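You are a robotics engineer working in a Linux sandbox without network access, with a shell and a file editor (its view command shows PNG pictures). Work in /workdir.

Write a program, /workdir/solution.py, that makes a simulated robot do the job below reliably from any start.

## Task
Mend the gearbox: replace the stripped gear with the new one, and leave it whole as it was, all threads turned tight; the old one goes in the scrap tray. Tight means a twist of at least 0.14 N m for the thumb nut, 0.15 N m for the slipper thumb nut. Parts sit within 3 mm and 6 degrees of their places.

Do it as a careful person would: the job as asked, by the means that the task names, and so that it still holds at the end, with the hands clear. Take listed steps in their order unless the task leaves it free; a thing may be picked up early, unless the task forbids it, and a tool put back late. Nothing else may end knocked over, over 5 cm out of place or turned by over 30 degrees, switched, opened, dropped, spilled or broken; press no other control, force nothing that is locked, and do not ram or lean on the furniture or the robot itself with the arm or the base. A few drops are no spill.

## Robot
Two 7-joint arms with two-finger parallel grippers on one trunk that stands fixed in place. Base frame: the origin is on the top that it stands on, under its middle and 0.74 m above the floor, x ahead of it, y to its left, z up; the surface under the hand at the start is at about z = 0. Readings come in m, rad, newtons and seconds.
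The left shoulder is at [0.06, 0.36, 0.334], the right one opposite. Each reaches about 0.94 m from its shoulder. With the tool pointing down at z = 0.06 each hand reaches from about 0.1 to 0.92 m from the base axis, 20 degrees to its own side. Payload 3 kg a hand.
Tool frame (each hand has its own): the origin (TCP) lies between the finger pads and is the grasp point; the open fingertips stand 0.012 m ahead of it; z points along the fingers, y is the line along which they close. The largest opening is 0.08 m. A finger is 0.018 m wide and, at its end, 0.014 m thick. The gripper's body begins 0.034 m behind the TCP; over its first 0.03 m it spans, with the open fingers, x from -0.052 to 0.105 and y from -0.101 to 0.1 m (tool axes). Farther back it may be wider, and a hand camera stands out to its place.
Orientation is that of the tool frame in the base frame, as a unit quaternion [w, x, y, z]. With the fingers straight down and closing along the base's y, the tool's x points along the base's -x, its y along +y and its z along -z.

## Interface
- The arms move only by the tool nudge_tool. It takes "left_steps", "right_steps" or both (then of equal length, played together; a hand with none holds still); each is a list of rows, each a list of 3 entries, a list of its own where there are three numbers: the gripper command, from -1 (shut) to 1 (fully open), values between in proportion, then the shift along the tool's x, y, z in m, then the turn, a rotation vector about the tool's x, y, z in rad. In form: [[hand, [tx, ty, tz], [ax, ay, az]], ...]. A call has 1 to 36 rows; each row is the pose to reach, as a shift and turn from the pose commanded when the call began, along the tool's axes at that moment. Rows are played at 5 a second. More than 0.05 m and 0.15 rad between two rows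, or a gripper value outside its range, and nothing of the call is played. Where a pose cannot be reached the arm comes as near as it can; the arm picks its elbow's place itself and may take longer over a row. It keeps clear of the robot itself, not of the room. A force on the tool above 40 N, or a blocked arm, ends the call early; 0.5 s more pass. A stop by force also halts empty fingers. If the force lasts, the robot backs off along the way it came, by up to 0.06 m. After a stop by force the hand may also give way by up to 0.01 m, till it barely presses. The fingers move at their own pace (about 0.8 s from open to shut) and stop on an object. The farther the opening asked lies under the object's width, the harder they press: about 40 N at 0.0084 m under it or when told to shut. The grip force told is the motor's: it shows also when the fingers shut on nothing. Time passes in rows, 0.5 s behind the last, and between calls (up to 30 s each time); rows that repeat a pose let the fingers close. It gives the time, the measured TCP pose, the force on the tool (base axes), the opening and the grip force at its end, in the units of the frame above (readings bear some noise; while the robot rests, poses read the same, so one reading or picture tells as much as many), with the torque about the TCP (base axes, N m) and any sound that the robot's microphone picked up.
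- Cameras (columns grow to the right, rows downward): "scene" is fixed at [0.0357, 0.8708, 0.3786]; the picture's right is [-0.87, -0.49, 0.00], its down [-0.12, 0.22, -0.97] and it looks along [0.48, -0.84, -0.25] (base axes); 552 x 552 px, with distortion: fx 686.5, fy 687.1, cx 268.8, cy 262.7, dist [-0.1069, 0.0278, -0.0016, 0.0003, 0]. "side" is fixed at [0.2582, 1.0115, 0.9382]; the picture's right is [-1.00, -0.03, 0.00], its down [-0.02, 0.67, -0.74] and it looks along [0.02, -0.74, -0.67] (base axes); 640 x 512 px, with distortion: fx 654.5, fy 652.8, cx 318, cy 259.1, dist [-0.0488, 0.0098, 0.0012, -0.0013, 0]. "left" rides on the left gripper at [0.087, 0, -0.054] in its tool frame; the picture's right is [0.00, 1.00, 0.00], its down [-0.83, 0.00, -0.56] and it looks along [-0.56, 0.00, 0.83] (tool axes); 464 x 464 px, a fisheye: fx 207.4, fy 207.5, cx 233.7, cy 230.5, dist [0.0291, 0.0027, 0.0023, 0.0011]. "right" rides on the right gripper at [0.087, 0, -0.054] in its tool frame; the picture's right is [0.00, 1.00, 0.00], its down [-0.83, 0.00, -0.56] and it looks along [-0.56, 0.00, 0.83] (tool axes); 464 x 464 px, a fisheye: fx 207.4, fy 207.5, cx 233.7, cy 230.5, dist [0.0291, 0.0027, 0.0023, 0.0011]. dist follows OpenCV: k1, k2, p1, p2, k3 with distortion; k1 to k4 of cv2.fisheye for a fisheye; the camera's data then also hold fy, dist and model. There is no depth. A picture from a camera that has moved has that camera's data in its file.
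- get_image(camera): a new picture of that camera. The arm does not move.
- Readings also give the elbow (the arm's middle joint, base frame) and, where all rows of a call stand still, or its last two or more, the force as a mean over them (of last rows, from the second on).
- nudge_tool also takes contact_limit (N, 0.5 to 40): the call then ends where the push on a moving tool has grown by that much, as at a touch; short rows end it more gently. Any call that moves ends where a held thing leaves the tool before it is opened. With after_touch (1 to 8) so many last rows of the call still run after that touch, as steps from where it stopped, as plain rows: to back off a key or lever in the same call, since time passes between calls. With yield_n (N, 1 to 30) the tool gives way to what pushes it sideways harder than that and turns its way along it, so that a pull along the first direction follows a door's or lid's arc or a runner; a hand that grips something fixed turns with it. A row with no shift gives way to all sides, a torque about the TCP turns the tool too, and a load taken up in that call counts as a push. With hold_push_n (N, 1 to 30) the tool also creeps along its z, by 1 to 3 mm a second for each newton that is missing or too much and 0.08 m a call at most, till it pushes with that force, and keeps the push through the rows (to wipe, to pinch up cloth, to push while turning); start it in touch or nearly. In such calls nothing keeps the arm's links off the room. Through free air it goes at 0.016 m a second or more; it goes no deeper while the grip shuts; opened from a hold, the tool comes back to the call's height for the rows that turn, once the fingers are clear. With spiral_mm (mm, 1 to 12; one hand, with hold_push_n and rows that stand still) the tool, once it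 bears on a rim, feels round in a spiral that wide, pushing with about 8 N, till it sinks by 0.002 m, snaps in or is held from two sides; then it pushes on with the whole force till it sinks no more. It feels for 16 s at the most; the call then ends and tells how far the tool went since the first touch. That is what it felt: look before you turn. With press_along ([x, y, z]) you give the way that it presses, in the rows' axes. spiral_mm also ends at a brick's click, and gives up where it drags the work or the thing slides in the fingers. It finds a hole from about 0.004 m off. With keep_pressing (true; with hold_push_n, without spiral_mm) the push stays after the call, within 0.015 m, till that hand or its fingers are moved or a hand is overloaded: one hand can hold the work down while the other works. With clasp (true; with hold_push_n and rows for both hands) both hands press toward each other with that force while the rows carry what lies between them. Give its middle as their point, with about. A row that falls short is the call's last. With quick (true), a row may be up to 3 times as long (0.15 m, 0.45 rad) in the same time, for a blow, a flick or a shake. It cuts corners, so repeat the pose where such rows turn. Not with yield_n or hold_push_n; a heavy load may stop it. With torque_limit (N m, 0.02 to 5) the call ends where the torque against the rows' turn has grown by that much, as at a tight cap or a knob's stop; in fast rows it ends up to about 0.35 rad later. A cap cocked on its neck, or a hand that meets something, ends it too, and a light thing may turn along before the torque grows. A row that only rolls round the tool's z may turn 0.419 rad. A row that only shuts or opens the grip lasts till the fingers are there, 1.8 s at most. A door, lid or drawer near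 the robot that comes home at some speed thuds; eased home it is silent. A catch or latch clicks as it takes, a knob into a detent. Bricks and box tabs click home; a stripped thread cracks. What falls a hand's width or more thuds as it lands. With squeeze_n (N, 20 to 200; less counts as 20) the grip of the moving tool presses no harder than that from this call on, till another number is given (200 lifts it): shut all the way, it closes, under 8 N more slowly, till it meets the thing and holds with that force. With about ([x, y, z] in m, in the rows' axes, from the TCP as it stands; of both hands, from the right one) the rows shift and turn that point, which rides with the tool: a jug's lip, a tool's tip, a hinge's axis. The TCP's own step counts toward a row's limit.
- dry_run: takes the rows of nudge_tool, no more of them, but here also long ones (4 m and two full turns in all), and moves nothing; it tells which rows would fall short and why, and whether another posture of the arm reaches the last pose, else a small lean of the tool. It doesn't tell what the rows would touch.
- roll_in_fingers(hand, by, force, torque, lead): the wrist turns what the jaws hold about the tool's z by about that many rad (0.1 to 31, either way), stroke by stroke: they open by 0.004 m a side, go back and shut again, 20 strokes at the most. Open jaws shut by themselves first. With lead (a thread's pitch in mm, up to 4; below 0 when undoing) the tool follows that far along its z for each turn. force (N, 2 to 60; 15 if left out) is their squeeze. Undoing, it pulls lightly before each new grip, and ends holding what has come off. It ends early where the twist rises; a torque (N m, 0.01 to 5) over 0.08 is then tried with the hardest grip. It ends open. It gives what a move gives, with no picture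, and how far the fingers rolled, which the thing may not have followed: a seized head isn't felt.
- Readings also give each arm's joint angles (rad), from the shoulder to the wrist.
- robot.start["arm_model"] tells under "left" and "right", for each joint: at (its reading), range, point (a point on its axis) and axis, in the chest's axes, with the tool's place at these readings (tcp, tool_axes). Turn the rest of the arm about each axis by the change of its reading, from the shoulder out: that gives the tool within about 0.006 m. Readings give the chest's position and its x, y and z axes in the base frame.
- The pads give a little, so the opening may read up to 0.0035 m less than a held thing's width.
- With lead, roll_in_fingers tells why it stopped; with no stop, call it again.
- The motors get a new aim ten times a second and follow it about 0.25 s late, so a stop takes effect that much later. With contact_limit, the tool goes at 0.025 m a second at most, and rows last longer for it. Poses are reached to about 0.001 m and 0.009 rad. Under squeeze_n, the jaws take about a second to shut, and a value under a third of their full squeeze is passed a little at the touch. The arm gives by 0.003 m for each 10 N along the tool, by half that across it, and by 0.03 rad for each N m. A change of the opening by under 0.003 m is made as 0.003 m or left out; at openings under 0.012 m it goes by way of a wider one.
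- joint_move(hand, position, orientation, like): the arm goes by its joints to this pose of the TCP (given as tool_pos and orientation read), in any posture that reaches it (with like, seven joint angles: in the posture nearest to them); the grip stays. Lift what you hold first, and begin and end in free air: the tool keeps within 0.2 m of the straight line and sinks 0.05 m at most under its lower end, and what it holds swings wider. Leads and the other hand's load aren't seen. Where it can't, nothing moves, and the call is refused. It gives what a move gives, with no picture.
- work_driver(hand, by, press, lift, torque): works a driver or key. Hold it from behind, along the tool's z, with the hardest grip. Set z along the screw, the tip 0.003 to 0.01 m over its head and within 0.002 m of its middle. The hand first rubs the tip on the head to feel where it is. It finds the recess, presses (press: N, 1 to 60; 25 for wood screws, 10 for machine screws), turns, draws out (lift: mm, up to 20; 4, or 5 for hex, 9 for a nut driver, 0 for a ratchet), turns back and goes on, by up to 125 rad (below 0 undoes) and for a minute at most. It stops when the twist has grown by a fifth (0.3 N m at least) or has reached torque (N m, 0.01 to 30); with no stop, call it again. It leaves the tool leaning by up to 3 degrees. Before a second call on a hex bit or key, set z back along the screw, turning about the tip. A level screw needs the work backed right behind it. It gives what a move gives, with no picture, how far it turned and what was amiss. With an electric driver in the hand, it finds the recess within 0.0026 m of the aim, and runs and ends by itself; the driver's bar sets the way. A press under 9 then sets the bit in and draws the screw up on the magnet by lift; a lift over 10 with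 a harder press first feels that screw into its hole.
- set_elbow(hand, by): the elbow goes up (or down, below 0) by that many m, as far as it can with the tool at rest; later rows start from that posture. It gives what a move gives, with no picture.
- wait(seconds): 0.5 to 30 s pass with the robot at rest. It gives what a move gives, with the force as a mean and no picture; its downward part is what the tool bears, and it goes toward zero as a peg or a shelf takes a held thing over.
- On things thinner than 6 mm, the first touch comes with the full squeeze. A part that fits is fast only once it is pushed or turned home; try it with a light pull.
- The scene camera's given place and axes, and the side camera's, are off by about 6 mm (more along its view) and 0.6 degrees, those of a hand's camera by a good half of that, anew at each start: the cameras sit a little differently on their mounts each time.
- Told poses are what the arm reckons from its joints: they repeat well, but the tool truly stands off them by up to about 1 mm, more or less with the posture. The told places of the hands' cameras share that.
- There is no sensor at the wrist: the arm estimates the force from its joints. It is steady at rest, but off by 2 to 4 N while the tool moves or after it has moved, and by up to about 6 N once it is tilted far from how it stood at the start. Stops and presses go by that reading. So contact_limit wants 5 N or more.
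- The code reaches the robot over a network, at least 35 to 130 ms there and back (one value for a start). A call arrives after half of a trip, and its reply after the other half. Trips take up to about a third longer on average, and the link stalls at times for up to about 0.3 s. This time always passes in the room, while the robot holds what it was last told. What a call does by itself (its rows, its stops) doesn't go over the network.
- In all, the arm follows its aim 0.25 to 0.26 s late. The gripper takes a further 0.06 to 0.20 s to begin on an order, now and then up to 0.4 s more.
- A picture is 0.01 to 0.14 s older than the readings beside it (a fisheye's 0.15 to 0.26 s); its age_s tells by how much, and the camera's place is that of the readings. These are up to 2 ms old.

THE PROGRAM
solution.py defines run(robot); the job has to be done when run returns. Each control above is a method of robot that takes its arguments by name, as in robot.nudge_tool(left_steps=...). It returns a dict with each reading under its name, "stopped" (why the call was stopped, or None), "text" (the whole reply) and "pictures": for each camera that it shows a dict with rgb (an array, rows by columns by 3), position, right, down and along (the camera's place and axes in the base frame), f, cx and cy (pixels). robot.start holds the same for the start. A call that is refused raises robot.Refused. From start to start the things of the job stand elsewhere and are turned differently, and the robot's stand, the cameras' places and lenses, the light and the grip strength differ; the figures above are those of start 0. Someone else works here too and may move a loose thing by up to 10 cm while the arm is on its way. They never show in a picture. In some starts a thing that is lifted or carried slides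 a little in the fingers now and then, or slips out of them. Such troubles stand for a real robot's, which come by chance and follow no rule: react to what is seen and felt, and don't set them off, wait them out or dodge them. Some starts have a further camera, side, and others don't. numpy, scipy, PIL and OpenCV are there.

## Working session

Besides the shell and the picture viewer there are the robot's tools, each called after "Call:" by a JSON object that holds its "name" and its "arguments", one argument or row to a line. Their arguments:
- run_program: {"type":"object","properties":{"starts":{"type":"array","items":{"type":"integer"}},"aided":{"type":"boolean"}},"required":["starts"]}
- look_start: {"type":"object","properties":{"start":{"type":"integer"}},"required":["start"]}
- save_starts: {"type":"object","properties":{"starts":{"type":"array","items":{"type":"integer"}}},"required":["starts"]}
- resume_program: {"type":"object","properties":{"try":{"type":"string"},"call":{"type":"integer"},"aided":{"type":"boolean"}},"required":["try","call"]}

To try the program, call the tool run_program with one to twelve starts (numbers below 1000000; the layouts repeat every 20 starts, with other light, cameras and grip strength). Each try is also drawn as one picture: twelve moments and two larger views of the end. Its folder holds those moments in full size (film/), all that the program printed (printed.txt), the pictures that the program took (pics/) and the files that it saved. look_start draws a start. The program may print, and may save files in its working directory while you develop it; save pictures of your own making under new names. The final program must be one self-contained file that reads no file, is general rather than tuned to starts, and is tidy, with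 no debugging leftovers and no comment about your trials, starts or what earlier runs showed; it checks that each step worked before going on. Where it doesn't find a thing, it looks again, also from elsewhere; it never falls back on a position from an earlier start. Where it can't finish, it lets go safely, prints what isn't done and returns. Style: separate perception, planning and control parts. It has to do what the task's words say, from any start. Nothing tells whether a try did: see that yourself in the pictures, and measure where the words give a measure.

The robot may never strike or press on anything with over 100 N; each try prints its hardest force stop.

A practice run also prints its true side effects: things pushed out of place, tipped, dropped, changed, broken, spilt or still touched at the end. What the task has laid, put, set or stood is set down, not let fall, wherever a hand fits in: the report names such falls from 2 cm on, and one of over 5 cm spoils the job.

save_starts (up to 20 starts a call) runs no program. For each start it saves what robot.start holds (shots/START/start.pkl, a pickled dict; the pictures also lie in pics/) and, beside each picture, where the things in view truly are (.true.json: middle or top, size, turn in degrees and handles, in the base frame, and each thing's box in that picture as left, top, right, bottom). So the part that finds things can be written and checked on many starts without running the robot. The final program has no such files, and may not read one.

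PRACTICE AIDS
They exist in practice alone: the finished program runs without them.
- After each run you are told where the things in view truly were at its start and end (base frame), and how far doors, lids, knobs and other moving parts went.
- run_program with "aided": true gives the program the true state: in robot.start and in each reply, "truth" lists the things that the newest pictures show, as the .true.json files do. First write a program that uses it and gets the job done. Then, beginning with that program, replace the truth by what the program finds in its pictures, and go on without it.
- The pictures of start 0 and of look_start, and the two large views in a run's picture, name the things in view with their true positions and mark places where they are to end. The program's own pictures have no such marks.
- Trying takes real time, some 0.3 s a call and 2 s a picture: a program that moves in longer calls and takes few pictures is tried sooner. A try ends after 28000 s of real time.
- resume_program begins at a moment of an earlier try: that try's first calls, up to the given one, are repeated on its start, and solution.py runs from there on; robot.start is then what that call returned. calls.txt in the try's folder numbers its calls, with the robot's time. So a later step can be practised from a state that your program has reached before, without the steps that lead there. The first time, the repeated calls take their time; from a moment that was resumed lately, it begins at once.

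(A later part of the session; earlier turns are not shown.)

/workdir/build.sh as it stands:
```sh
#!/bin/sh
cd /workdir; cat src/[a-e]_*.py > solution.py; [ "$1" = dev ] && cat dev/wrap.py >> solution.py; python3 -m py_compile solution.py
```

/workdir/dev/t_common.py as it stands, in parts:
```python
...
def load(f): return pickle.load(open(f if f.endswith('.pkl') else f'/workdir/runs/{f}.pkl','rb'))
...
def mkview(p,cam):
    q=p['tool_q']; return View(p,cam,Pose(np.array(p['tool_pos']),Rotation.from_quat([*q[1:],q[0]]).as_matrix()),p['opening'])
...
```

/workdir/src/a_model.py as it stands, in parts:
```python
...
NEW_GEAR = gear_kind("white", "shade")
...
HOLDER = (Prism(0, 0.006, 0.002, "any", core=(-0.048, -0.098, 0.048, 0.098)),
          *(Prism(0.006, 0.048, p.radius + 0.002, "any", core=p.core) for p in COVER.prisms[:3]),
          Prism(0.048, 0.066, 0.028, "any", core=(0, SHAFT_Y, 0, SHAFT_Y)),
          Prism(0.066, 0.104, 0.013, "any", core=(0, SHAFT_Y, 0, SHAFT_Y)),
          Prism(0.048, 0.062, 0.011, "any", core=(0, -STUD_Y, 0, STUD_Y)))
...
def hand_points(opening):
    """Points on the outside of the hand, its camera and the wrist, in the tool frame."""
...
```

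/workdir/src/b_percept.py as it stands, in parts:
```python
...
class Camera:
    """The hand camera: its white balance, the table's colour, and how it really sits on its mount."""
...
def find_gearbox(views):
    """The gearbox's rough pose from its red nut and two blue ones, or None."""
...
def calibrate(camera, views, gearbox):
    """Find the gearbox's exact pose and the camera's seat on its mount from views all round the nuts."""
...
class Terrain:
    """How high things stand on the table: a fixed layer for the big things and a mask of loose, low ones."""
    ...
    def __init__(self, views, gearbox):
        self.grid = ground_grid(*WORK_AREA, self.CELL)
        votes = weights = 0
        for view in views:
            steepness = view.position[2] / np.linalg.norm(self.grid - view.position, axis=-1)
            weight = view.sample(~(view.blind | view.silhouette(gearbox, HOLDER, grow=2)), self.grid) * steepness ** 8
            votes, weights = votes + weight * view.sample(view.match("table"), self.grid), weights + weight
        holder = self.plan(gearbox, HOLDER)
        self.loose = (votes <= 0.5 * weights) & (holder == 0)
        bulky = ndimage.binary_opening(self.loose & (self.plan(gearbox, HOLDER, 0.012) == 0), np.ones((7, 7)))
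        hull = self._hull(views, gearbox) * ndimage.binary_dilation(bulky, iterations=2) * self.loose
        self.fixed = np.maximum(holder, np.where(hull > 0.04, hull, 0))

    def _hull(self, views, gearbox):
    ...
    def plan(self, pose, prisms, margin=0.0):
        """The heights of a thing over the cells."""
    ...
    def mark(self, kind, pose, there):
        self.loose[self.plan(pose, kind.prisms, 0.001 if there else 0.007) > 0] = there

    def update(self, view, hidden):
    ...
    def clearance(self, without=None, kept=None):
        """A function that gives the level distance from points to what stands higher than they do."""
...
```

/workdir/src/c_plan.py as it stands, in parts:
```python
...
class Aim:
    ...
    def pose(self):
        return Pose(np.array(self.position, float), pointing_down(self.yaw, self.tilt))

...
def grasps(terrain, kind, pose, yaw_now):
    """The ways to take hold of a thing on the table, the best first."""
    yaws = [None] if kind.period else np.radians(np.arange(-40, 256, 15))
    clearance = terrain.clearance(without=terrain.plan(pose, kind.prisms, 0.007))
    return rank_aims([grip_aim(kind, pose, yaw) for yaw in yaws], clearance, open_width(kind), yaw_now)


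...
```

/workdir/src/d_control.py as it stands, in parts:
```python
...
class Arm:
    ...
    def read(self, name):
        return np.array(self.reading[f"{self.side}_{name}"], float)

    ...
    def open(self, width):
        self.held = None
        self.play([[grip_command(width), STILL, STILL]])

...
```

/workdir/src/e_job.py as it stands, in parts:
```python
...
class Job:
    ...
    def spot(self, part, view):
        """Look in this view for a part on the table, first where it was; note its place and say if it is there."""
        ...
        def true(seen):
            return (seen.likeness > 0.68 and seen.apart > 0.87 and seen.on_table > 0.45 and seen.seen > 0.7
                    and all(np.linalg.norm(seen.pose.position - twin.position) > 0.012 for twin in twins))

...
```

```bash
cd /workdir && cat dev/t_common.py dev/t5.py; cat mont.py
```

```text
import sys,pickle,glob,json,time
exec(''.join(open(f).read() for f in sorted(glob.glob('/workdir/src/[a-e]_*.py'))))
np.set_printoptions(precision=4,suppress=True)
def load(f): return pickle.load(open(f if f.endswith('.pkl') else f'/workdir/runs/{f}.pkl','rb'))
PCOL={'table':(90,70,40),'red':(255,0,0),'blue':(0,0,255),'green':(0,255,0),'orange':(255,170,0),'brown':(255,0,255),'grey':(200,200,200),'black':(0,120,120)}
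def classes(v):
    M=np.stack([v.match(p) for p in PCOL]); C=np.array(list(PCOL.values()))
    return (C[M.argmax(0)]*M.max(0)[...,None]).astype(np.uint8)
def overlay(rgb,v,kind,pose,s=1):
    m=v.silhouette(pose,kind.prisms).astype(np.uint8); im=rgb.copy(); im[(cv2.dilate(m,np.ones((3,3)))-m)>0]=(0,255,255); return im
def grid(ims,cols,name='t1.png',s=1):
    ims=list(ims)+[np.zeros_like(ims[0])]*(-len(ims)%cols)
    im=np.vstack([np.hstack(ims[i:i+cols]) for i in range(0,len(ims),cols)])
    cv2.imwrite('/workdir/'+name,cv2.resize(im,None,fx=s,fy=s,interpolation=cv2.INTER_AREA if s<1 else cv2.INTER_NEAREST)[...,::-1])

def S(s): return f'({s.pose.position[0]*1e3:.1f},{s.pose.position[1]*1e3:.1f},{np.degrees(s.pose.yaw):.0f}) L{s.likeness:.2f} A{s.apart:.2f} T{s.on_table:.2f} S{s.seen:.2f}'
def mkview(p,cam):
    q=p['tool_q']; return View(p,cam,Pose(np.array(p['tool_pos']),Rotation.from_quat([*q[1:],q[0]]).as_matrix()),p['opening'])
def terrain_image(T,marks=()):
    H=np.maximum(T.fixed,T.loose*T.LOW); im=cv2.applyColorMap((np.sqrt(H/0.3)*255).astype(np.uint8),cv2.COLORMAP_TURBO)[...,::-1].copy(); im[H==0]=(230,230,230)
    for m,c in marks: im[m>0]=c
    return im[::-1,::-1]
exec(open('/workdir/dev/t_common.py').read())
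ims=[]
for st in [1,3,4,5,7,8,11,12]:
    P={n:load(f'013_start{st}/{n}') for n in 's0 s1 s2 s3 c0 c1 c2 c3'.split()}
    cam=Camera(P['s0']); V=[mkview(p,cam) for p in P.values()]
    G=calibrate(cam,V,find_gearbox(V[:4])); t0=time.time()
    class R: start={f'{s}_{k}':v for s in('left','right') for k,v in dict(orientation=[0,0,1,0],tool_pos=[.4,0,.3],opening=.08).items()}
    J=Job(R); J.gearbox=G; J.camera=cam; J.terrain=T=Terrain(V,G); t1=time.time()
    for p in (J.new,J.tray): assert any(J.spot(p,v) for v in V)
    marks=[]; J.cover_spot=held_pose(COVER,resting_places(T,COVER,G,J.kept_free(),np.pi/2)[0]); o=[]; base=T.loose.copy()
    for p in J.stack:
        if p.kind is COVER: J.cover_spot=None
        a=resting_places(T,p.kind,G,J.kept_free(),np.pi/2 if not p.pitch else p.swing[1])[0]; o.append('%d/%.0f'%(np.degrees(a.yaw),1e3*hand_room(T.clearance(),a,open_width(p.kind))))
        J.moved(p,held_pose(p.kind,a)); marks.append((T.plan(p.place,p.kind.prisms),(255,0,255)))
    g=grasps(T,NEW_GEAR,J.new.place,1.5); cl=T.clearance(without=T.plan(J.new.place,NEW_GEAR.prisms,.007))
    print(st,'%.1f %.1f'%(t1-t0,time.time()-t1),*o,'gear',['%d/%.0f'%(np.degrees(a.yaw),1e3*hand_room(cl,a,.04)) for a in g[:3]])
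    ims.append(terrain_image(T,marks))
grid(ims,4,s=2)
import sys
from PIL import Image
# usage: mont.py out cols scale files...
out=sys.argv[1]; cols=int(sys.argv[2]); sc=float(sys.argv[3]); fs=sys.argv[4:]
ims=[]
for f in fs:
    box=None
    if '@' in f:
        f,b=f.split('@'); box=tuple(map(int,b.split(',')))
    if f.endswith('.pkl'):
        import pickle; a=Image.fromarray(pickle.load(open(f,'rb'))['rgb'])
    else: a=Image.open(f).convert('RGB')
    if box: a=a.crop(box)
    ims.append(a.resize((int(a.width*sc),int(a.height*sc)),Image.LANCZOS if sc<1 else Image.BICUBIC))
w=max(i.width for i in ims);h=max(i.height for i in ims)
rows=(len(ims)+cols-1)//cols
M=Image.new('RGB',(w*cols,h*rows))
for k,i in enumerate(ims): M.paste(i,((k%cols)*w,(k//cols)*h))
M.save(out)
```

View /workdir/start0/pics/000_side.png

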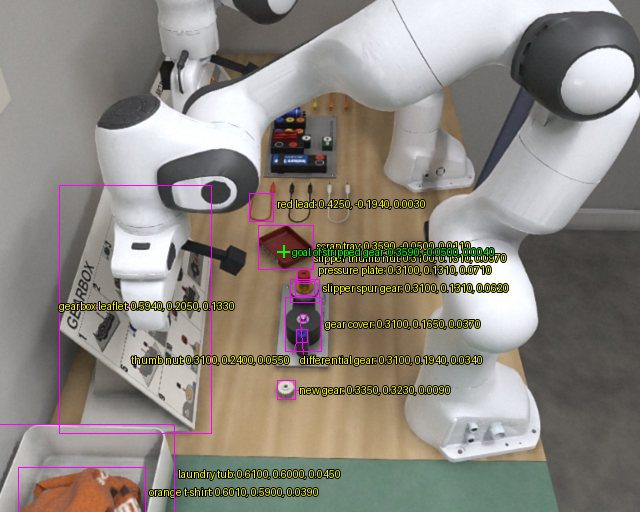

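```bash
cd /workdir && cat lay.py; python3 lay.py | head -60; python3 - <<'E'
import json
d=json.load(open('/workdir/shots/11/pics/000_side.true.json')) if __import__('os').path.exists('/workdir/shots/11/pics/000_side.true.json') else None
import glob
print(glob.glob('/workdir/shots/11/**/*',recursive=True))
E
```

```text
import json,glob,pickle
for s in range(20):
    d=pickle.load(open(f'shots/{s}/start.pkl','rb'))
    th={}
    for f in glob.glob(f'shots/{s}/pics/*.true.json'):
        for t in json.load(open(f))['things']:
            key=(t['name'],tuple(t.get('centre',t.get('top'))))
            th[key]=t
    print('==',s,list(d['pictures']),'L',d['left_tool_pos'],'R',d['right_tool_pos'],'scene',d['pictures']['scene']['position'])
    for k in sorted(th):
        t=th[k]
        if k[0] in('inner slipper plate','pressure plate','slipper spring','slipper spur gear') and s>1: continue
        if 'top' in t: continue
        print('   ',k[0],k[1],t.get('size'),t.get('yaw'))
== 0 ['scene', 'right', 'left', 'side'] L [0.4772, 0.3913, 0.3082] R [0.4838, 0.0326, 0.3872] scene [0.0357 0.8708 0.3786]
    differential gear (0.31, 0.194, 0.034) [0.051, 0.051, 0.044] -90.0
    gear cover (0.31, 0.165, 0.037) [0.172, 0.066, 0.022] -90.0
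    gearbox leaflet (0.594, 0.205, 0.133) [0.42, 0.193, 0.265] -85.0
    inner slipper plate (0.31, 0.131, 0.053) [0.04, 0.04, 0.01] -90.0
    laundry tub (0.61, 0.6, 0.045) [0.285, 0.215, 0.09] -90.0
    new gear (0.335, 0.323, 0.009) [0.027, 0.027, 0.017] 172.0
    orange t-shirt (0.601, 0.59, 0.039) None None
    pressure plate (0.31, 0.131, 0.071) [0.036, 0.036, 0.01] -90.0
    red lead (0.425, -0.194, 0.003) None None
    scrap tray (0.359, -0.05, 0.011) [0.1, 0.08, 0.022] 129.0
    slipper spring (0.31, 0.131, 0.083) [0.014, 0.014, 0.014] -90.0
    slipper spur gear (0.31, 0.131, 0.062) [0.055, 0.055, 0.008] -90.0
    slipper thumb nut (0.31, 0.131, 0.097) [0.024, 0.024, 0.014] -90.0
    thumb nut (0.31, 0.09, 0.055) [0.02, 0.02, 0.014] -90.0
    thumb nut (0.31, 0.24, 0.055) [0.02, 0.02, 0.014] -90.0
== 1 ['scene', 'right', 'left', 'side'] L [0.3938, 0.4896, 0.3897] R [0.555, 0.0716, 0.3371] scene [0.2525 1.3691 0.5669]
    black lead (0.335, -0.094, 0.003) None None
    differential gear (0.31, 0.294, 0.034) [0.051, 0.051, 0.044] -90.0
    gear cover (0.31, 0.265, 0.037) [0.172, 0.066, 0.022] -90.0
    gearbox leaflet (0.53, 0.287, 0.133) [0.42, 0.193, 0.265] -86.0
    new gear (0.17, 0.014, 0.009) [0.027, 0.027, 0.017] -155.0
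    pressure plate (0.31, 0.231, 0.071) [0.036, 0.036, 0.01] -90.0
    red lead (0.425, -0.094, 0.003) None None
    red plug (0.403, -0.17, 0.006) [0.011, 0.011, 0.047] -179.0
    red plug (0.447, -0.17, 0.006) [0.011, 0.011, 0.047] -179.0
    slipper spring (0.31, 0.231, 0.083) [0.014, 0.014, 0.014] -90.0
    slipper spur gear (0.31, 0.231, 0.062) [0.055, 0.055, 0.008] -90.0
    slipper thumb nut (0.31, 0.231, 0.097) [0.024, 0.024, 0.014] -90.0
    thumb nut (0.31, 0.19, 0.055) [0.02, 0.02, 0.014] -90.0
    thumb nut (0.31, 0.34, 0.055) [0.02, 0.02, 0.014] -90.0
== 2 ['scene', 'right', 'left', 'side'] L [0.423, 0.5294, 0.3737] R [0.5833, 0.0511, 0.3395] scene [ 0.2034 -0.6187  0.3637]
    differential gear (0.31, 0.194, 0.034) [0.051, 0.051, 0.044] -90.0
    gear cover (0.31, 0.165, 0.037) [0.172, 0.066, 0.022] -90.0
    gearbox leaflet (0.565, 0.112, 0.133) [0.42, 0.193, 0.265] -85.0
    laundry tub (0.61, 0.6, 0.045) [0.285, 0.215, 0.09] -90.0
    new gear (0.373, 0.014, 0.009) [0.027, 0.027, 0.017] -7.0
    orange t-shirt (0.601, 0.59, 0.039) None None
    red lead (0.425, -0.194, 0.003) None None
    slipper thumb nut (0.31, 0.131, 0.097) [0.024, 0.024, 0.014] -90.0
    thumb nut (0.31, 0.09, 0.055) [0.02, 0.02, 0.014] -90.0
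    thumb nut (0.31, 0.24, 0.055) [0.02, 0.02, 0.014] -90.0
== 3 ['scene', 'right', 'left', 'side'] L [0.4498, 0.3689, 0.3581] R [0.6289, 0.0272, 0.3333] scene [-0.444  -0.6226  0.4409]
    differential gear (0.31, 0.194, 0.034) [0.051, 0.051, 0.044] -90.0
    gear cover (0.31, 0.165, 0.037) [0.172, 0.066, 0.022] -90.0
    gearbox leaflet (0.586, 0.159, 0.133) [0.42, 0.193, 0.265] -90.0
    laundry tub (0.61, 0.6, 0.045) [0.285, 0.215, 0.09] -90.0
    new gear (0.248, 0.193, 0.009) [0.027, 0.027, 0.017] -81.0
    orange t-shirt (0.601, 0.59, 0.039) None None
    red lead (0.425, -0.194, 0.003) None None
    scrap tray (0.373, -0.002, 0.011) [0.1, 0.08, 0.022] 39.0
    slipper thumb nut (0.31, 0.131, 0.097) [0.024, 0.024, 0.014] -90.0
    thumb nut (0.31, 0.09, 0.055) [0.02, 0.02, 0.014] -90.0
    thumb nut (0.31, 0.24, 0.055) [0.02, 0.02, 0.014] -90.0
== 4 ['scene', 'right', 'left', 'side'] L [0.3312, 0.462, 0.3239] R [0.6104, 0.09, 0.2861] scene [0.3896 0.942  0.3812]
    differential gear (0.31, 0.194, 0.034) [0.051, 0.051, 0.044] -90.0
    gear cover (0.31, 0.165, 0.037) [0.172, 0.066, 0.022] -90.0
    gearbox leaflet (0.494, 0.112, 0.133) [0.42, 0.193, 0.265] -89.0
    laundry tub (0.61, 0.6, 0.045) [0.285, 0.215, 0.09] -90.0
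    new gear (0.334, -0.125, 0.009) [0.027, 0.027, 0.017] -105.0
['/workdir/shots/11/start.pkl', '/workdir/shots/11/pics', '/workdir/shots/11/pics/000_scene.png', '/workdir/shots/11/pics/000_left.json', '/workdir/shots/11/pics/000_left.png', '/workdir/shots/11/pics/000_side.true.json', '/workdir/shots/11/pics/000_scene.json', '/workdir/shots/11/pics/000_scene.true.json', '/workdir/shots/11/pics/000_right.true.json', '/workdir/shots/11/pics/000_right.png', '/workdir/shots/11/pics/000_left.true.json', '/workdir/shots/11/pics/000_side.json', '/workdir/shots/11/pics/000_right.json', '/workdir/shots/11/pics/000_side.png']
```

```bash
cd /workdir && python3 - <<'E'
import re
s=open('src/b_percept.py').read()
s=s.replace('''        holder = self.plan(gearbox, HOLDER)
        self.loose = (votes <= 0.5 * weights) & (holder == 0)
''','''        self.holder = self.plan(gearbox, HOLDER)
        self.loose = (votes <= 0.5 * weights) & (self.holder == 0)
''')
s=s.replace('''        self.fixed = np.maximum(holder, np.where(hull > 0.04, hull, 0))
''','''        self.fixed = np.maximum(self.holder, np.where(hull > 0.04, hull, 0))
''')
s=s.replace('''        self.loose[self.plan(pose, kind.prisms, 0.001 if there else 0.007) > 0] = there
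''','''        """Note that a known low thing stands here, or has gone."""
        around = self.plan(pose, kind.prisms, 0.009) > 0
        self.fixed[around] = self.holder[around]
        self.loose[self.plan(pose, kind.prisms, 0.001 if there else 0.007) > 0] = there
''')
open('src/b_percept.py','w').write(s)
E
cat > dev/t6.py <<'E'
exec(open('/workdir/dev/t_common.py').read())
for st in map(int,sys.argv[1:]):
    P={n:load(f'013_start{st}/{n}') for n in 's0 s1 s2 s3 c0 c1 c2 c3'.split()}
    cam=Camera(P['s0']); V=[mkview(p,cam) for p in P.values()]
    G=calibrate(cam,V,find_gearbox(V[:4]))
    class R: start={f'{s}_{k}':v for s in('left','right') for k,v in dict(orientation=[0,0,1,0],tool_pos=[.4,0,.3],opening=.08).items()}
    J=Job(R); J.gearbox=G; J.camera=cam; J.terrain=T=Terrain(V,G)
    for p in (J.new,J.tray): assert any(J.spot(p,v) for v in V)
    print(st,G.position,J.new.place.position,[ (t['centre'],t['yaw']) for p in P.values() for t in p['truth'] if 'leaflet' in t['name']][:1])
    g=grasps(T,NEW_GEAR,J.new.place,1.5); cl=T.clearance(without=T.plan(J.new.place,NEW_GEAR.prisms,.007))
    for a in sorted(g,key=lambda a:a.yaw):
        hp=hand_points(.04); pts=a.position+hp@a.pose.rotation.T; c=cl(pts); i=c.argmin(); print('  %d'%np.degrees(a.yaw),'%.0f'%(1e3*c[i]),hp[i],pts[i])
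E
python3 dev/t6.py 3 11
```

```text
3 [0.3099 0.1649 0.    ] [0.246  0.1943 0.    ] [([0.586, 0.159, 0.133], -90.0)]
  -40 -26 [-0.052  0.025 -0.045] [0.3094 0.1737 0.0495]
  -25 -34 [-0.052  0.025 -0.045] [0.3126 0.1908 0.0495]
  -10 -31 [-0.052  0.    -0.045] [0.3069 0.1836 0.0495]
  5 -32 [-0.052  0.    -0.045] [0.3076 0.1997 0.0495]
  20 -34 [-0.052 -0.025 -0.045] [0.3127 0.192  0.0495]
  35 -25 [-0.052 -0.025 -0.045] [0.311  0.2093 0.0495]
  50 -29 [-0.023 -0.06  -0.034] [0.3119 0.1795 0.0464]
  65 -34 [-0.023 -0.06  -0.034] [0.3135 0.1971 0.0464]
  80 -26 [-0.009 -0.034  0.012] [0.2804 0.1939 0.0056]
  95 -26 [-0.009 -0.034  0.012] [0.2794 0.2029 0.0056]
  110 -26 [ 0.009 -0.034  0.012] [0.282  0.1949 0.0102]
  125 -26 [ 0.009 -0.034  0.012] [0.2806 0.2042 0.0102]
  140 -22 [ 0.009 -0.034  0.012] [0.2769 0.2128 0.0102]
  155 -18 [ 0.009 -0.034  0.012] [0.271  0.2202 0.0102]
  170 -10 [ 0.009 -0.034  0.012] [0.2635 0.2258 0.0102]
  185 -6 [0.009 0.02  0.012] [0.2595 0.1754 0.0102]
  200 -14 [0.009 0.034 0.012] [0.2687 0.1664 0.0102]
  215 -24 [ 0.023  0.08  -0.034] [0.3029 0.1365 0.0583]
  230 -26 [0.009 0.034 0.012] [0.2796 0.1815 0.0102]
  245 -26 [0.009 0.034 0.012] [0.2818 0.1907 0.0102]
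11 [0.3102 0.1653 0.    ] [0.4229 0.212  0.    ] [([0.595, 0.132, 0.133], -93.0)]
  -40 -22 [-0.023  0.1   -0.09 ] [0.5221 0.2593 0.1005]
  -25 -18 [-0.0424  0.0424 -0.16  ] [0.5155 0.2156 0.1631]
  -10 -11 [-0.0424  0.0424 -0.16  ] [0.5114 0.2394 0.1631]
  5 -22 [-0.06  0.   -0.16] [0.5219 0.2206 0.1585]
  20 -14 [-0.06  0.   -0.16] [0.5163 0.2459 0.1585]
  35 -22 [-0.023 -0.1   -0.09 ] [0.5176 0.1561 0.1005]
  50 -18 [-0.023 -0.1   -0.09 ] [0.5288 0.1825 0.1005]
  65 -25 [-0.023 -0.1   -0.09 ] [0.5328 0.2109 0.1005]
  80 -30 [-0.023 -0.1   -0.034] [0.5268 0.2251 0.0464]
  95 -25 [ 0.023 -0.1   -0.09 ] [0.5225 0.2218 0.1124]
  110 -22 [-0.023  0.1   -0.034] [0.3184 0.2069 0.0464]
  125 -18 [-0.023  0.1   -0.034] [0.3232 0.18   0.0464]
  140 -10 [ 0.105 -0.02  -0.04 ] [0.5056 0.1687 0.0853]
  155 -8 [ 0.105  0.    -0.04 ] [0.5055 0.1735 0.0853]
  170 -18 [ 0.105 -0.02  -0.04 ] [0.5161 0.2158 0.0853]
  185 -14 [ 0.105  0.    -0.04 ] [0.5137 0.2199 0.0853]
  200 -18 [ 0.105  0.02  -0.04 ] [0.5154 0.2243 0.0853]
  215 -6 [ 0.105  0.02  -0.04 ] [0.509  0.2478 0.0853]
  230 -14 [ 0.023  0.1   -0.034] [0.5082 0.158  0.0583]
  245 -16 [ 0.023  0.1   -0.09 ] [0.5131 0.1687 0.1124]
```

```bash
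cd /workdir && sed -i 's/np.radians(np.arange(-40, 256, 15))/np.radians(np.arange(-30, 256, 15))/' src/c_plan.py && ./build.sh dev
```

```text
(no output)
```

Call:
{"name": "run_program", "arguments": {
  "starts": [3,11,4,7],
  "aided": true
}}

```text
start 3: the program ran to its end; ended at 502 s after 259 calls; force stops 0; side effects: none; picture: runs/016_start3/film.png
truly, at the start (base frame, m): differential gear middle [0.31, 0.194, 0.034], turned -90.0 degrees; new gear middle [0.248, 0.193, 0.009], turned -81.0 degrees; gear cover middle [0.31, 0.165, 0.037], turned -90.0 degrees; inner slipper plate middle [0.31, 0.131, 0.053], turned -90.0 degrees; slipper spur gear middle [0.31, 0.131, 0.062], turned -90.0 degrees; pressure plate middle [0.31, 0.131, 0.071], turned -90.0 degrees; slipper spring middle [0.31, 0.131, 0.083], turned -90.0 degrees; thumb nut middle [0.31, 0.24, 0.055], turned -90.0 degrees; thumb nut middle [0.31, 0.09, 0.055], turned -90.0 degrees; slipper thumb nut middle [0.31, 0.131, 0.097], turned -90.0 degrees; scrap tray top [0.373, -0.002, 0.004], turned 39.0 degrees; gearbox leaflet middle [0.586, 0.159, 0.133], turned -90.0 degrees; scrap tray middle [0.373, -0.002, 0.011], turned 39.0 degrees; orange t-shirt middle [0.601, 0.59, 0.039], its own corners (two of the hem, then the upper outer ends) [[0.681, 0.586, 0.006], [0.606, 0.567, 0.005], [0.584, 0.689, 0.005], [0.662, 0.517, 0.007]], the middle of its top edge [0.511, 0.643, 0.005], 17% lying open; laundry tub middle [0.61, 0.6, 0.045], turned -90.0 degrees; red lead middle [0.425, -0.194, 0.003]
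truly, at the end (base frame, m): differential gear middle [0.31, 0.194, 0.034], turned -90.0 degrees; new gear middle [0.31, 0.154, 0.031], turned -169.0 degrees; gear cover middle [0.16, 0.13, 0.011], turned -90.0 degrees; inner slipper plate middle [0.37, 0.371, 0.005], turned -90.0 degrees; slipper spur gear middle [0.28, 0.33, 0.004], turned -121.0 degrees; pressure plate middle [0.24, 0.021, 0.005], turned -90.0 degrees; slipper spring middle [0.201, 0.25, 0.007], turned -60.0 degrees; thumb nut middle [0.19, -0.01, 0.007], turned -9.0 degrees; thumb nut middle [0.27, -0.05, 0.007], turned -63.0 degrees; slipper thumb nut middle [0.37, 0.31, 0.007], turned -8.0 degrees; stripped gear middle [0.375, 0.0, 0.013], turned -51.0 degrees; scrap tray top [0.373, -0.002, 0.004], turned 39.0 degrees; scrap tray middle [0.373, -0.002, 0.011], turned 39.0 degrees; gearbox leaflet middle [0.586, 0.159, 0.133], turned -90.0 degrees
Stopped: the gear cover does not keep still.
Not done: fit the gear cover; fit the thumb nut by the slipper; fit the thumb nut by the differential; fit the inner slipper plate; fit the spur gear; fit the pressure plate; fit the slipper spring; fit the slipper thumb nut; check the result.

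start 11: the program ran to its end; ended at 507 s after 262 calls; force stops 0; side effects: none; picture: runs/016_start11/film.png
truly, at the start (base frame, m): differential gear middle [0.31, 0.194, 0.034], turned -90.0 degrees; new gear middle [0.424, 0.211, 0.009], turned 83.0 degrees; gear cover middle [0.31, 0.165, 0.037], turned -90.0 degrees; slipper spur gear middle [0.31, 0.131, 0.062], turned -90.0 degrees; pressure plate middle [0.31, 0.131, 0.071], turned -90.0 degrees; slipper spring middle [0.31, 0.131, 0.083], turned -90.0 degrees; thumb nut middle [0.31, 0.24, 0.055], turned -90.0 degrees; thumb nut middle [0.31, 0.09, 0.055], turned -90.0 degrees; slipper thumb nut middle [0.31, 0.131, 0.097], turned -90.0 degrees; scrap tray top [0.403, -0.061, 0.004], turned 172.0 degrees; gearbox leaflet middle [0.595, 0.132, 0.133], turned -93.0 degrees; scrap tray middle [0.403, -0.061, 0.011], turned 172.0 degrees; orange t-shirt middle [0.601, 0.59, 0.039], its own corners (two of the hem, then the upper outer ends) [[0.681, 0.586, 0.006], [0.606, 0.567, 0.005], [0.584, 0.689, 0.005], [0.662, 0.517, 0.007]], the middle of its top edge [0.511, 0.643, 0.005], 17% lying open; red lead middle [0.425, -0.194, 0.003]; laundry tub middle [0.61, 0.6, 0.045], turned -90.0 degrees; black lead middle [0.335, -0.194, 0.003]
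truly, at the end (base frame, m): differential gear middle [0.31, 0.194, 0.034], turned -90.0 degrees; new gear middle [0.31, 0.154, 0.031], turned 39.0 degrees; gear cover middle [0.16, 0.14, 0.011], turned -90.0 degrees; inner slipper plate middle [0.31, 0.001, 0.005], turned -58.0 degrees; slipper spur gear middle [0.28, 0.33, 0.004], turned -120.0 degrees; pressure plate middle [0.239, 0.02, 0.005], turned -90.0 degrees; slipper spring middle [0.219, 0.21, 0.007], turned 180.0 degrees; thumb nut middle [0.341, 0.37, 0.007], turned -9.0 degrees; thumb nut middle [0.199, 0.25, 0.007], turned -89.0 degrees; slipper thumb nut middle [0.369, 0.31, 0.007], turned -5.0 degrees; stripped gear middle [0.403, -0.062, 0.013], turned 62.0 degrees; scrap tray top [0.403, -0.061, 0.004], turned 172.0 degrees; gearbox leaflet middle [0.595, 0.132, 0.133], turned -93.0 degrees; scrap tray middle [0.403, -0.061, 0.011], turned 172.0 degrees
Stopped: the gear cover does not keep still.
Not done: fit the gear cover; fit the thumb nut by the slipper; fit the thumb nut by the differential; fit the inner slipper plate; fit the spur gear; fit the pressure plate; fit the slipper spring; fit the slipper thumb nut; check the result.

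start 4: the program ran to its end; ended at 432 s after 251 calls; force stops 1, the hardest at 40 N; side effects: none; picture: runs/016_start4/film.png
truly, at the start (base frame, m): differential gear middle [0.31, 0.194, 0.034], turned -90.0 degrees; new gear middle [0.334, -0.125, 0.009], turned -105.0 degrees; gear cover middle [0.31, 0.165, 0.037], turned -90.0 degrees; inner slipper plate middle [0.31, 0.131, 0.053], turned -90.0 degrees; slipper spur gear middle [0.31, 0.131, 0.062], turned -90.0 degrees; pressure plate middle [0.31, 0.131, 0.071], turned -90.0 degrees; slipper spring middle [0.31, 0.131, 0.083], turned -90.0 degrees; thumb nut middle [0.31, 0.24, 0.055], turned -90.0 degrees; thumb nut middle [0.31, 0.09, 0.055], turned -90.0 degrees; slipper thumb nut middle [0.31, 0.131, 0.097], turned -90.0 degrees; scrap tray top [0.156, 0.082, 0.004], turned -75.0 degrees; gearbox leaflet middle [0.494, 0.112, 0.133], turned -89.0 degrees; orange t-shirt middle [0.601, 0.59, 0.039], its own corners (two of the hem, then the upper outer ends) [[0.682, 0.585, 0.006], [0.606, 0.567, 0.005], [0.585, 0.688, 0.005], [0.662, 0.517, 0.007]], the middle of its top edge [0.511, 0.643, 0.005], 17% lying open; laundry tub middle [0.61, 0.6, 0.045], turned -90.0 degrees; red lead middle [0.425, -0.194, 0.003]
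truly, at the end (base frame, m): differential gear middle [0.31, 0.194, 0.034], turned -90.0 degrees; new gear middle [0.335, -0.125, 0.009], turned -105.0 degrees; gear cover middle [0.28, 0.349, 0.011], turned -135.0 degrees; inner slipper plate middle [0.18, -0.041, 0.005], turned -90.0 degrees; slipper spur gear middle [0.279, -0.061, 0.004], turned -90.0 degrees; pressure plate middle [0.259, 0.009, 0.005], turned -90.0 degrees; slipper spring middle [0.219, 0.199, 0.007], turned 180.0 degrees; thumb nut middle [0.199, 0.25, 0.007], turned -127.0 degrees; thumb nut middle [0.2, -0.101, 0.007], turned -78.0 degrees; slipper thumb nut middle [0.17, 0.19, 0.007], turned -5.0 degrees; stripped gear middle [0.156, 0.082, 0.013], turned -165.0 degrees; scrap tray top [0.156, 0.082, 0.004], turned -75.0 degrees; black lead middle [0.335, -0.194, 0.003]; white lead middle [0.245, -0.194, 0.003]; red lead middle [0.425, -0.194, 0.003]; black plug middle [0.313, -0.27, 0.006], turned -179.0 degrees
Stopped: no such place is in reach.
Not done: fit the new gear; fit the gear cover; fit the thumb nut by the slipper; fit the thumb nut by the differential; fit the inner slipper plate; fit the spur gear; fit the pressure plate; fit the slipper spring; fit the slipper thumb nut; check the result.

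start 7: the program ran to its end; ended at 814 s after 460 calls; force stops 0; side effects: none; picture: runs/016_start7/film.png
truly, at the start (base frame, m): differential gear middle [0.31, 0.244, 0.034], turned -90.0 degrees; new gear middle [0.291, -0.124, 0.009], turned -76.0 degrees; gear cover middle [0.31, 0.215, 0.037], turned -90.0 degrees; inner slipper plate middle [0.31, 0.181, 0.053], turned -90.0 degrees; slipper spur gear middle [0.31, 0.181, 0.062], turned -90.0 degrees; pressure plate middle [0.31, 0.181, 0.071], turned -90.0 degrees; slipper spring middle [0.31, 0.181, 0.083], turned -90.0 degrees; thumb nut middle [0.31, 0.29, 0.055], turned -90.0 degrees; thumb nut middle [0.31, 0.14, 0.055], turned -90.0 degrees; slipper thumb nut middle [0.31, 0.181, 0.097], turned -90.0 degrees; scrap tray top [0.301, 0.0, 0.004], turned -25.0 degrees; orange t-shirt middle [0.601, 0.64, 0.039], its own corners (two of the hem, then the upper outer ends) [[0.681, 0.636, 0.006], [0.606, 0.617, 0.005], [0.584, 0.739, 0.005], [0.662, 0.567, 0.007]], the middle of its top edge [0.511, 0.693, 0.005], 17% lying open; laundry tub middle [0.61, 0.65, 0.045], turned -90.0 degrees; gearbox leaflet middle [0.609, 0.267, 0.133], turned -91.0 degrees; red lead middle [0.425, -0.144, 0.003]
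truly, at the end (base frame, m): differential gear middle [0.31, 0.244, 0.034], turned -90.0 degrees; new gear middle [0.31, 0.204, 0.031], turned 15.0 degrees; gear cover middle [0.31, 0.216, 0.037], turned -90.0 degrees; inner slipper plate middle [0.179, 0.02, 0.005], turned -91.0 degrees; slipper spur gear middle [0.29, 0.379, 0.004], turned -120.0 degrees; pressure plate middle [0.209, 0.079, 0.005], turned -90.0 degrees; slipper spring middle [0.379, 0.08, 0.007], turned -90.0 degrees; thumb nut middle [0.399, 0.241, 0.007], turned -37.0 degrees; thumb nut middle [0.31, 0.14, 0.055], turned -96.0 degrees; slipper thumb nut middle [0.389, 0.351, 0.007], turned -5.0 degrees; stripped gear middle [0.3, 0.0, 0.013], turned -95.0 degrees; scrap tray top [0.301, 0.0, 0.004], turned -25.0 degrees; scrap tray middle [0.301, 0.0, 0.011], turned -25.0 degrees; gearbox leaflet middle [0.609, 0.267, 0.133], turned -91.0 degrees; black lead middle [0.335, -0.144, 0.003]; white lead middle [0.245, -0.144, 0.003]
Stopped: the thumb nut by the slipper does not come tight.
Not done: fit the thumb nut by the slipper; fit the thumb nut by the differential; fit the inner slipper plate; fit the spur gear; fit the pressure plate; fit the slipper spring; fit the slipper thumb nut; check the result.
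```

```bash
cd /workdir; cut -c1-170 runs/016_start7/log.txt | sed -n 1,75p
```

```text
> survey  t0 real0
  1 t1.1 l 2 (476.2,503.9,360.1) y-0 F [-1.6, -0.3, -0.3] Tz -0.1 op 79.9 g 0.1   
  2 t2.5 l 4 (481.1,500.4,579.9) y-0 F [-0.3, 0.1, 0.2] Tz -0.07 op 79.9 g 0.0 q  
  3 t4.4 r 6 (399.8,99.7,340.3) y0 F [0.6, 0.7, -0.3] Tz -0.04 op 79.9 g 0.1 q  
  4 pic 
  5 t7.0 r 8 (269.6,-60.1,299.8) y90 F [0.8, -0.6, 0.0] Tz -0.22 op 79.9 g 0.1 q  
  6 pic 
  7 t9.6 r 8 (420.4,119.0,329.7) y180 F [1.5, 0.1, -1.3] Tz -0.19 op 79.9 g 0.0 q  
  8 pic 
  9 t11.9 r 7 (300.1,200.0,299.9) y-105 F [0.7, -0.7, -1.6] Tz -0.08 op 79.9 g 0.0 q  
  10 pic 
  11 t14.0 r 1 (310.4,173.8,300.0) y-105 F [0.0, 2.0, -1.9] Tz -0.13 op 79.9 g 0.1 q  
  12 t15.7 r 5 (310.0,173.9,135.3) y-105 F [1.3, -0.4, -0.6] Tz 0.03 op 79.9 g 0.1 q  
  13 pic 
  14 t17.9 r 7 (310.2,234.1,135.0) y180 F [0.6, -0.6, -1.3] Tz -0.17 op 79.9 g 0.0 q  
  15 pic 
  16 t20.4 r 8 (310.2,244.1,135.5) y90 F [0.9, -1.4, -0.8] Tz -0.18 op 79.9 g 0.1 q  
  17 pic 
  18 t22.9 r 8 (310.0,184.3,134.9) y-0 F [-0.4, 1.2, -0.9] Tz -0.14 op 79.9 g 0.2 q  
  19 pic 
    sight (292.3,-124.4,0.0) y-0.0 L0.92 A0.96 T0.87 S1.00 ERR new gear (1.3,-0.4,-0.5) tilt 0 yaw -76.0
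    sight (264.3,-283.1,0.0) y-0.0 L0.76 A0.82 T0.55 S1.00
    sight (637.9,275.5,0.0) y-0.0 L0.91 A0.27 T0.00 S1.00
    sight (528.7,397.9,0.0) y-0.0 L0.93 A0.42 T0.43 S1.00
= spot new gear True
    sight (301.8,0.6,0.0) y64.8 L0.92 A1.00 T1.00 S1.00 ERR scrap tray (0.8,0.6,-0.0) tilt 0 yaw -25.0
= spot scrap tray True
  20 dry right hand would fall short: row 2, 3 (row 2: the arm would meet the other arm; short by 0.023 m and 0.384 rad; another 
  21 dry right hand would fall short: row 2, 3 (row 2: the arm would meet the other arm; short by 0.018 m and 0.314 rad; another 
  22 dry right hand would fall short: row 2, 3 (row 2: the arm would meet the other arm; short by 0.025 m and 0.279 rad; another 
  23 dry right hand would fall short: row 2, 3 (row 2: the arm would meet the other arm; short by 0.03 m and 0.367 rad; no clear 
  24 dry right hand would fall short: row 2, 3 (row 2: the arm would meet the other arm; short by 0.009 m and 0.087 rad; another 
> take_off slipper thumb nut t23 real84
  26 t36.0 r 1 (311.1,180.7,134.6) y0 F [-0.5, 1.0, -1.8] Tz -0.15 op 40.0 g 0.0 q  
  27 t36.8 r 1 (311.4,181.2,123.5) y0 F [0.3, 0.7, 0.1] Tz -0.13 op 40.0 g 0.1   
  28 t38.5 r 5 (311.4,181.6,104.0) y0 F [0.0, -0.9, -1.1] Tz -0.06 op 40.0 g 0.0 c  
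  29 t39.7 r 1 (311.5,181.2,103.7) y-0 F [0.4, -2.5, 0.1] Tz -0.06 op 23.2 g 43.7 s  
> unscrew slipper thumb nut t40 real92
  30 t42.6 r 11 (310.6,180.4,104.0) y-110 F [-1.2, -2.4, 0.7] Tz -0.1 op 23.1 g 44.0   
  31 t48.8 r 24 (310.6,180.3,104.6) y-109 F [-1.3, -2.1, 0.0] Tz -0.09 op 22.7 g 44.2   
  32 t55.5 r 24 (310.7,180.6,104.8) y-110 F [-2.1, -1.4, -0.5] Tz 0.0 op 23.0 g 44.3   
  33 t61.9 r 24 (310.5,180.7,106.3) y-109 F [-2.0, -3.2, -0.3] Tz -0.26 op 23.1 g 43.9   
  34 t68.3 r 24 (310.6,181.0,106.4) y-109 F [-2.2, -2.6, -0.6] Tz -0.07 op 22.7 g 44.2   
  35 t75.1 r 24 (310.8,180.7,106.9) y-109 F [-2.0, -3.9, 0.5] Tz -0.15 op 23.0 g 43.9   
  36 t81.4 r 24 (310.6,180.4,108.3) y-109 F [-1.7, -3.1, -0.2] Tz -0.1 op 23.1 g 43.8   
  37 t82.4 r 2 (310.6,180.4,108.3) y-110 F [-2.5, -1.3, -10.6] Tz -0.06 op 23.1 g 43.6   
  38 t83.3 r 1 (310.6,180.5,108.3) y-110 F [-4.6, -6.3, -1.6] Tz -0.09 op 23.0 g 43.7   
= comes_away  False
  39 t90.6 r 24 (310.8,180.9,109.4) y-109 F [-0.6, -2.1, -0.5] Tz -0.16 op 22.7 g 44.0   
  40 t91.6 r 2 (310.8,180.9,109.4) y-110 F [-1.6, -1.1, -8.0] Tz -0.17 op 22.7 g 43.4   
  41 t92.5 r 1 (310.8,180.9,109.4) y-110 F [-3.0, -4.1, -1.3] Tz -0.16 op 22.7 g 44.1   
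= comes_away  False
  42 t99.7 r 24 (310.8,181.0,109.9) y-110 F [-1.5, -1.2, -0.8] Tz -0.17 op 23.0 g 43.7   
  43 t100.8 r 2 (311.3,181.3,113.5) y-110 F [-0.3, 0.0, -1.8] Tz -0.25 op 23.0 g 44.5   
= comes_away  True
  44 t101.8 r 2 (311.1,181.4,119.0) y-110 F [-0.4, -0.5, -1.4] Tz -0.24 op 23.0 g 44.0 c  
  45 t102.7 r 1 (310.7,181.1,134.7) y-110 F [1.7, -0.1, -1.3] Tz -0.16 op 23.0 g 44.2   
> set_aside slipper thumb nut t103 real226
  47 t105.3 r 8 (390.2,350.1,135.3) y-120 F [-0.3, -1.1, -1.1] Tz -0.19 op 23.0 g 43.6   
  48 pic  INHAND slipper thumb nut tool(0.2,-1.5,7.3) tilt 0 yaw -5.0
> set_down slipper thumb nut t105 real234
  49 t107.0 r 3 (389.6,350.3,44.0) y-120 F [-0.5, -0.1, -0.8] Tz -0.08 op 23.0 g 44.3   
  50 t109.0 r 7 (389.8,350.0,13.7) y-120 F [0.3, -0.3, -0.1] Tz -0.08 op 23.0 g 43.9 c  
  51 t110.1 r 1 (389.7,350.1,12.7) y-120 F [-0.2, -0.6, -0.5] Tz -0.06 op 40.0 g 0.1   
  52 t111.7 r 4 (390.0,350.2,134.7) y-120 F [-0.3, -1.4, -1.5] Tz -0.2 op 40.0 g 0.1   
> take_off slipper spring t112 real243
  53 t114.1 r 9 (311.4,181.4,135.2) y90 F [0.2, 1.0, -1.4] Tz -0.26 op 30.0 g 0.0 q  
  54 t115.0 r 1 (310.3,181.8,109.5) y91 F [1.5, -0.2, -0.3] Tz -0.16 op 30.0 g 0.0   
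  55 t116.6 r 5 (311.4,181.1,89.1) y90 F [-1.4, 1.5, -1.4] Tz -0.04 op 30.0 g 0.0 c  
  56 t117.9 r 1 (311.5,181.2,89.2) y90 F [-1.2, 1.5, -1.3] Tz -0.05 op 13.0 g 43.8 s  
  57 t120.1 r 8 (311.4,181.2,119.7) y90 F [-0.3, -0.7, -1.7] Tz -0.15 op 13.0 g 44.3 c  
  58 t121.0 r 1 (311.3,181.1,134.5) y90 F [0.6, 0.4, -2.5] Tz -0.23 op 13.0 g 43.6   
> set_aside slipper spring t121 real262
  60 t123.2 r 6 (379.7,79.4,135.4) y90 F [0.2, 0.4, -0.8] Tz -0.02 op 12.9 g 44.0   
  61 pic  INHAND slipper spring tool(-0.6,0.7,6.4) tilt 1 yaw -90.0
```

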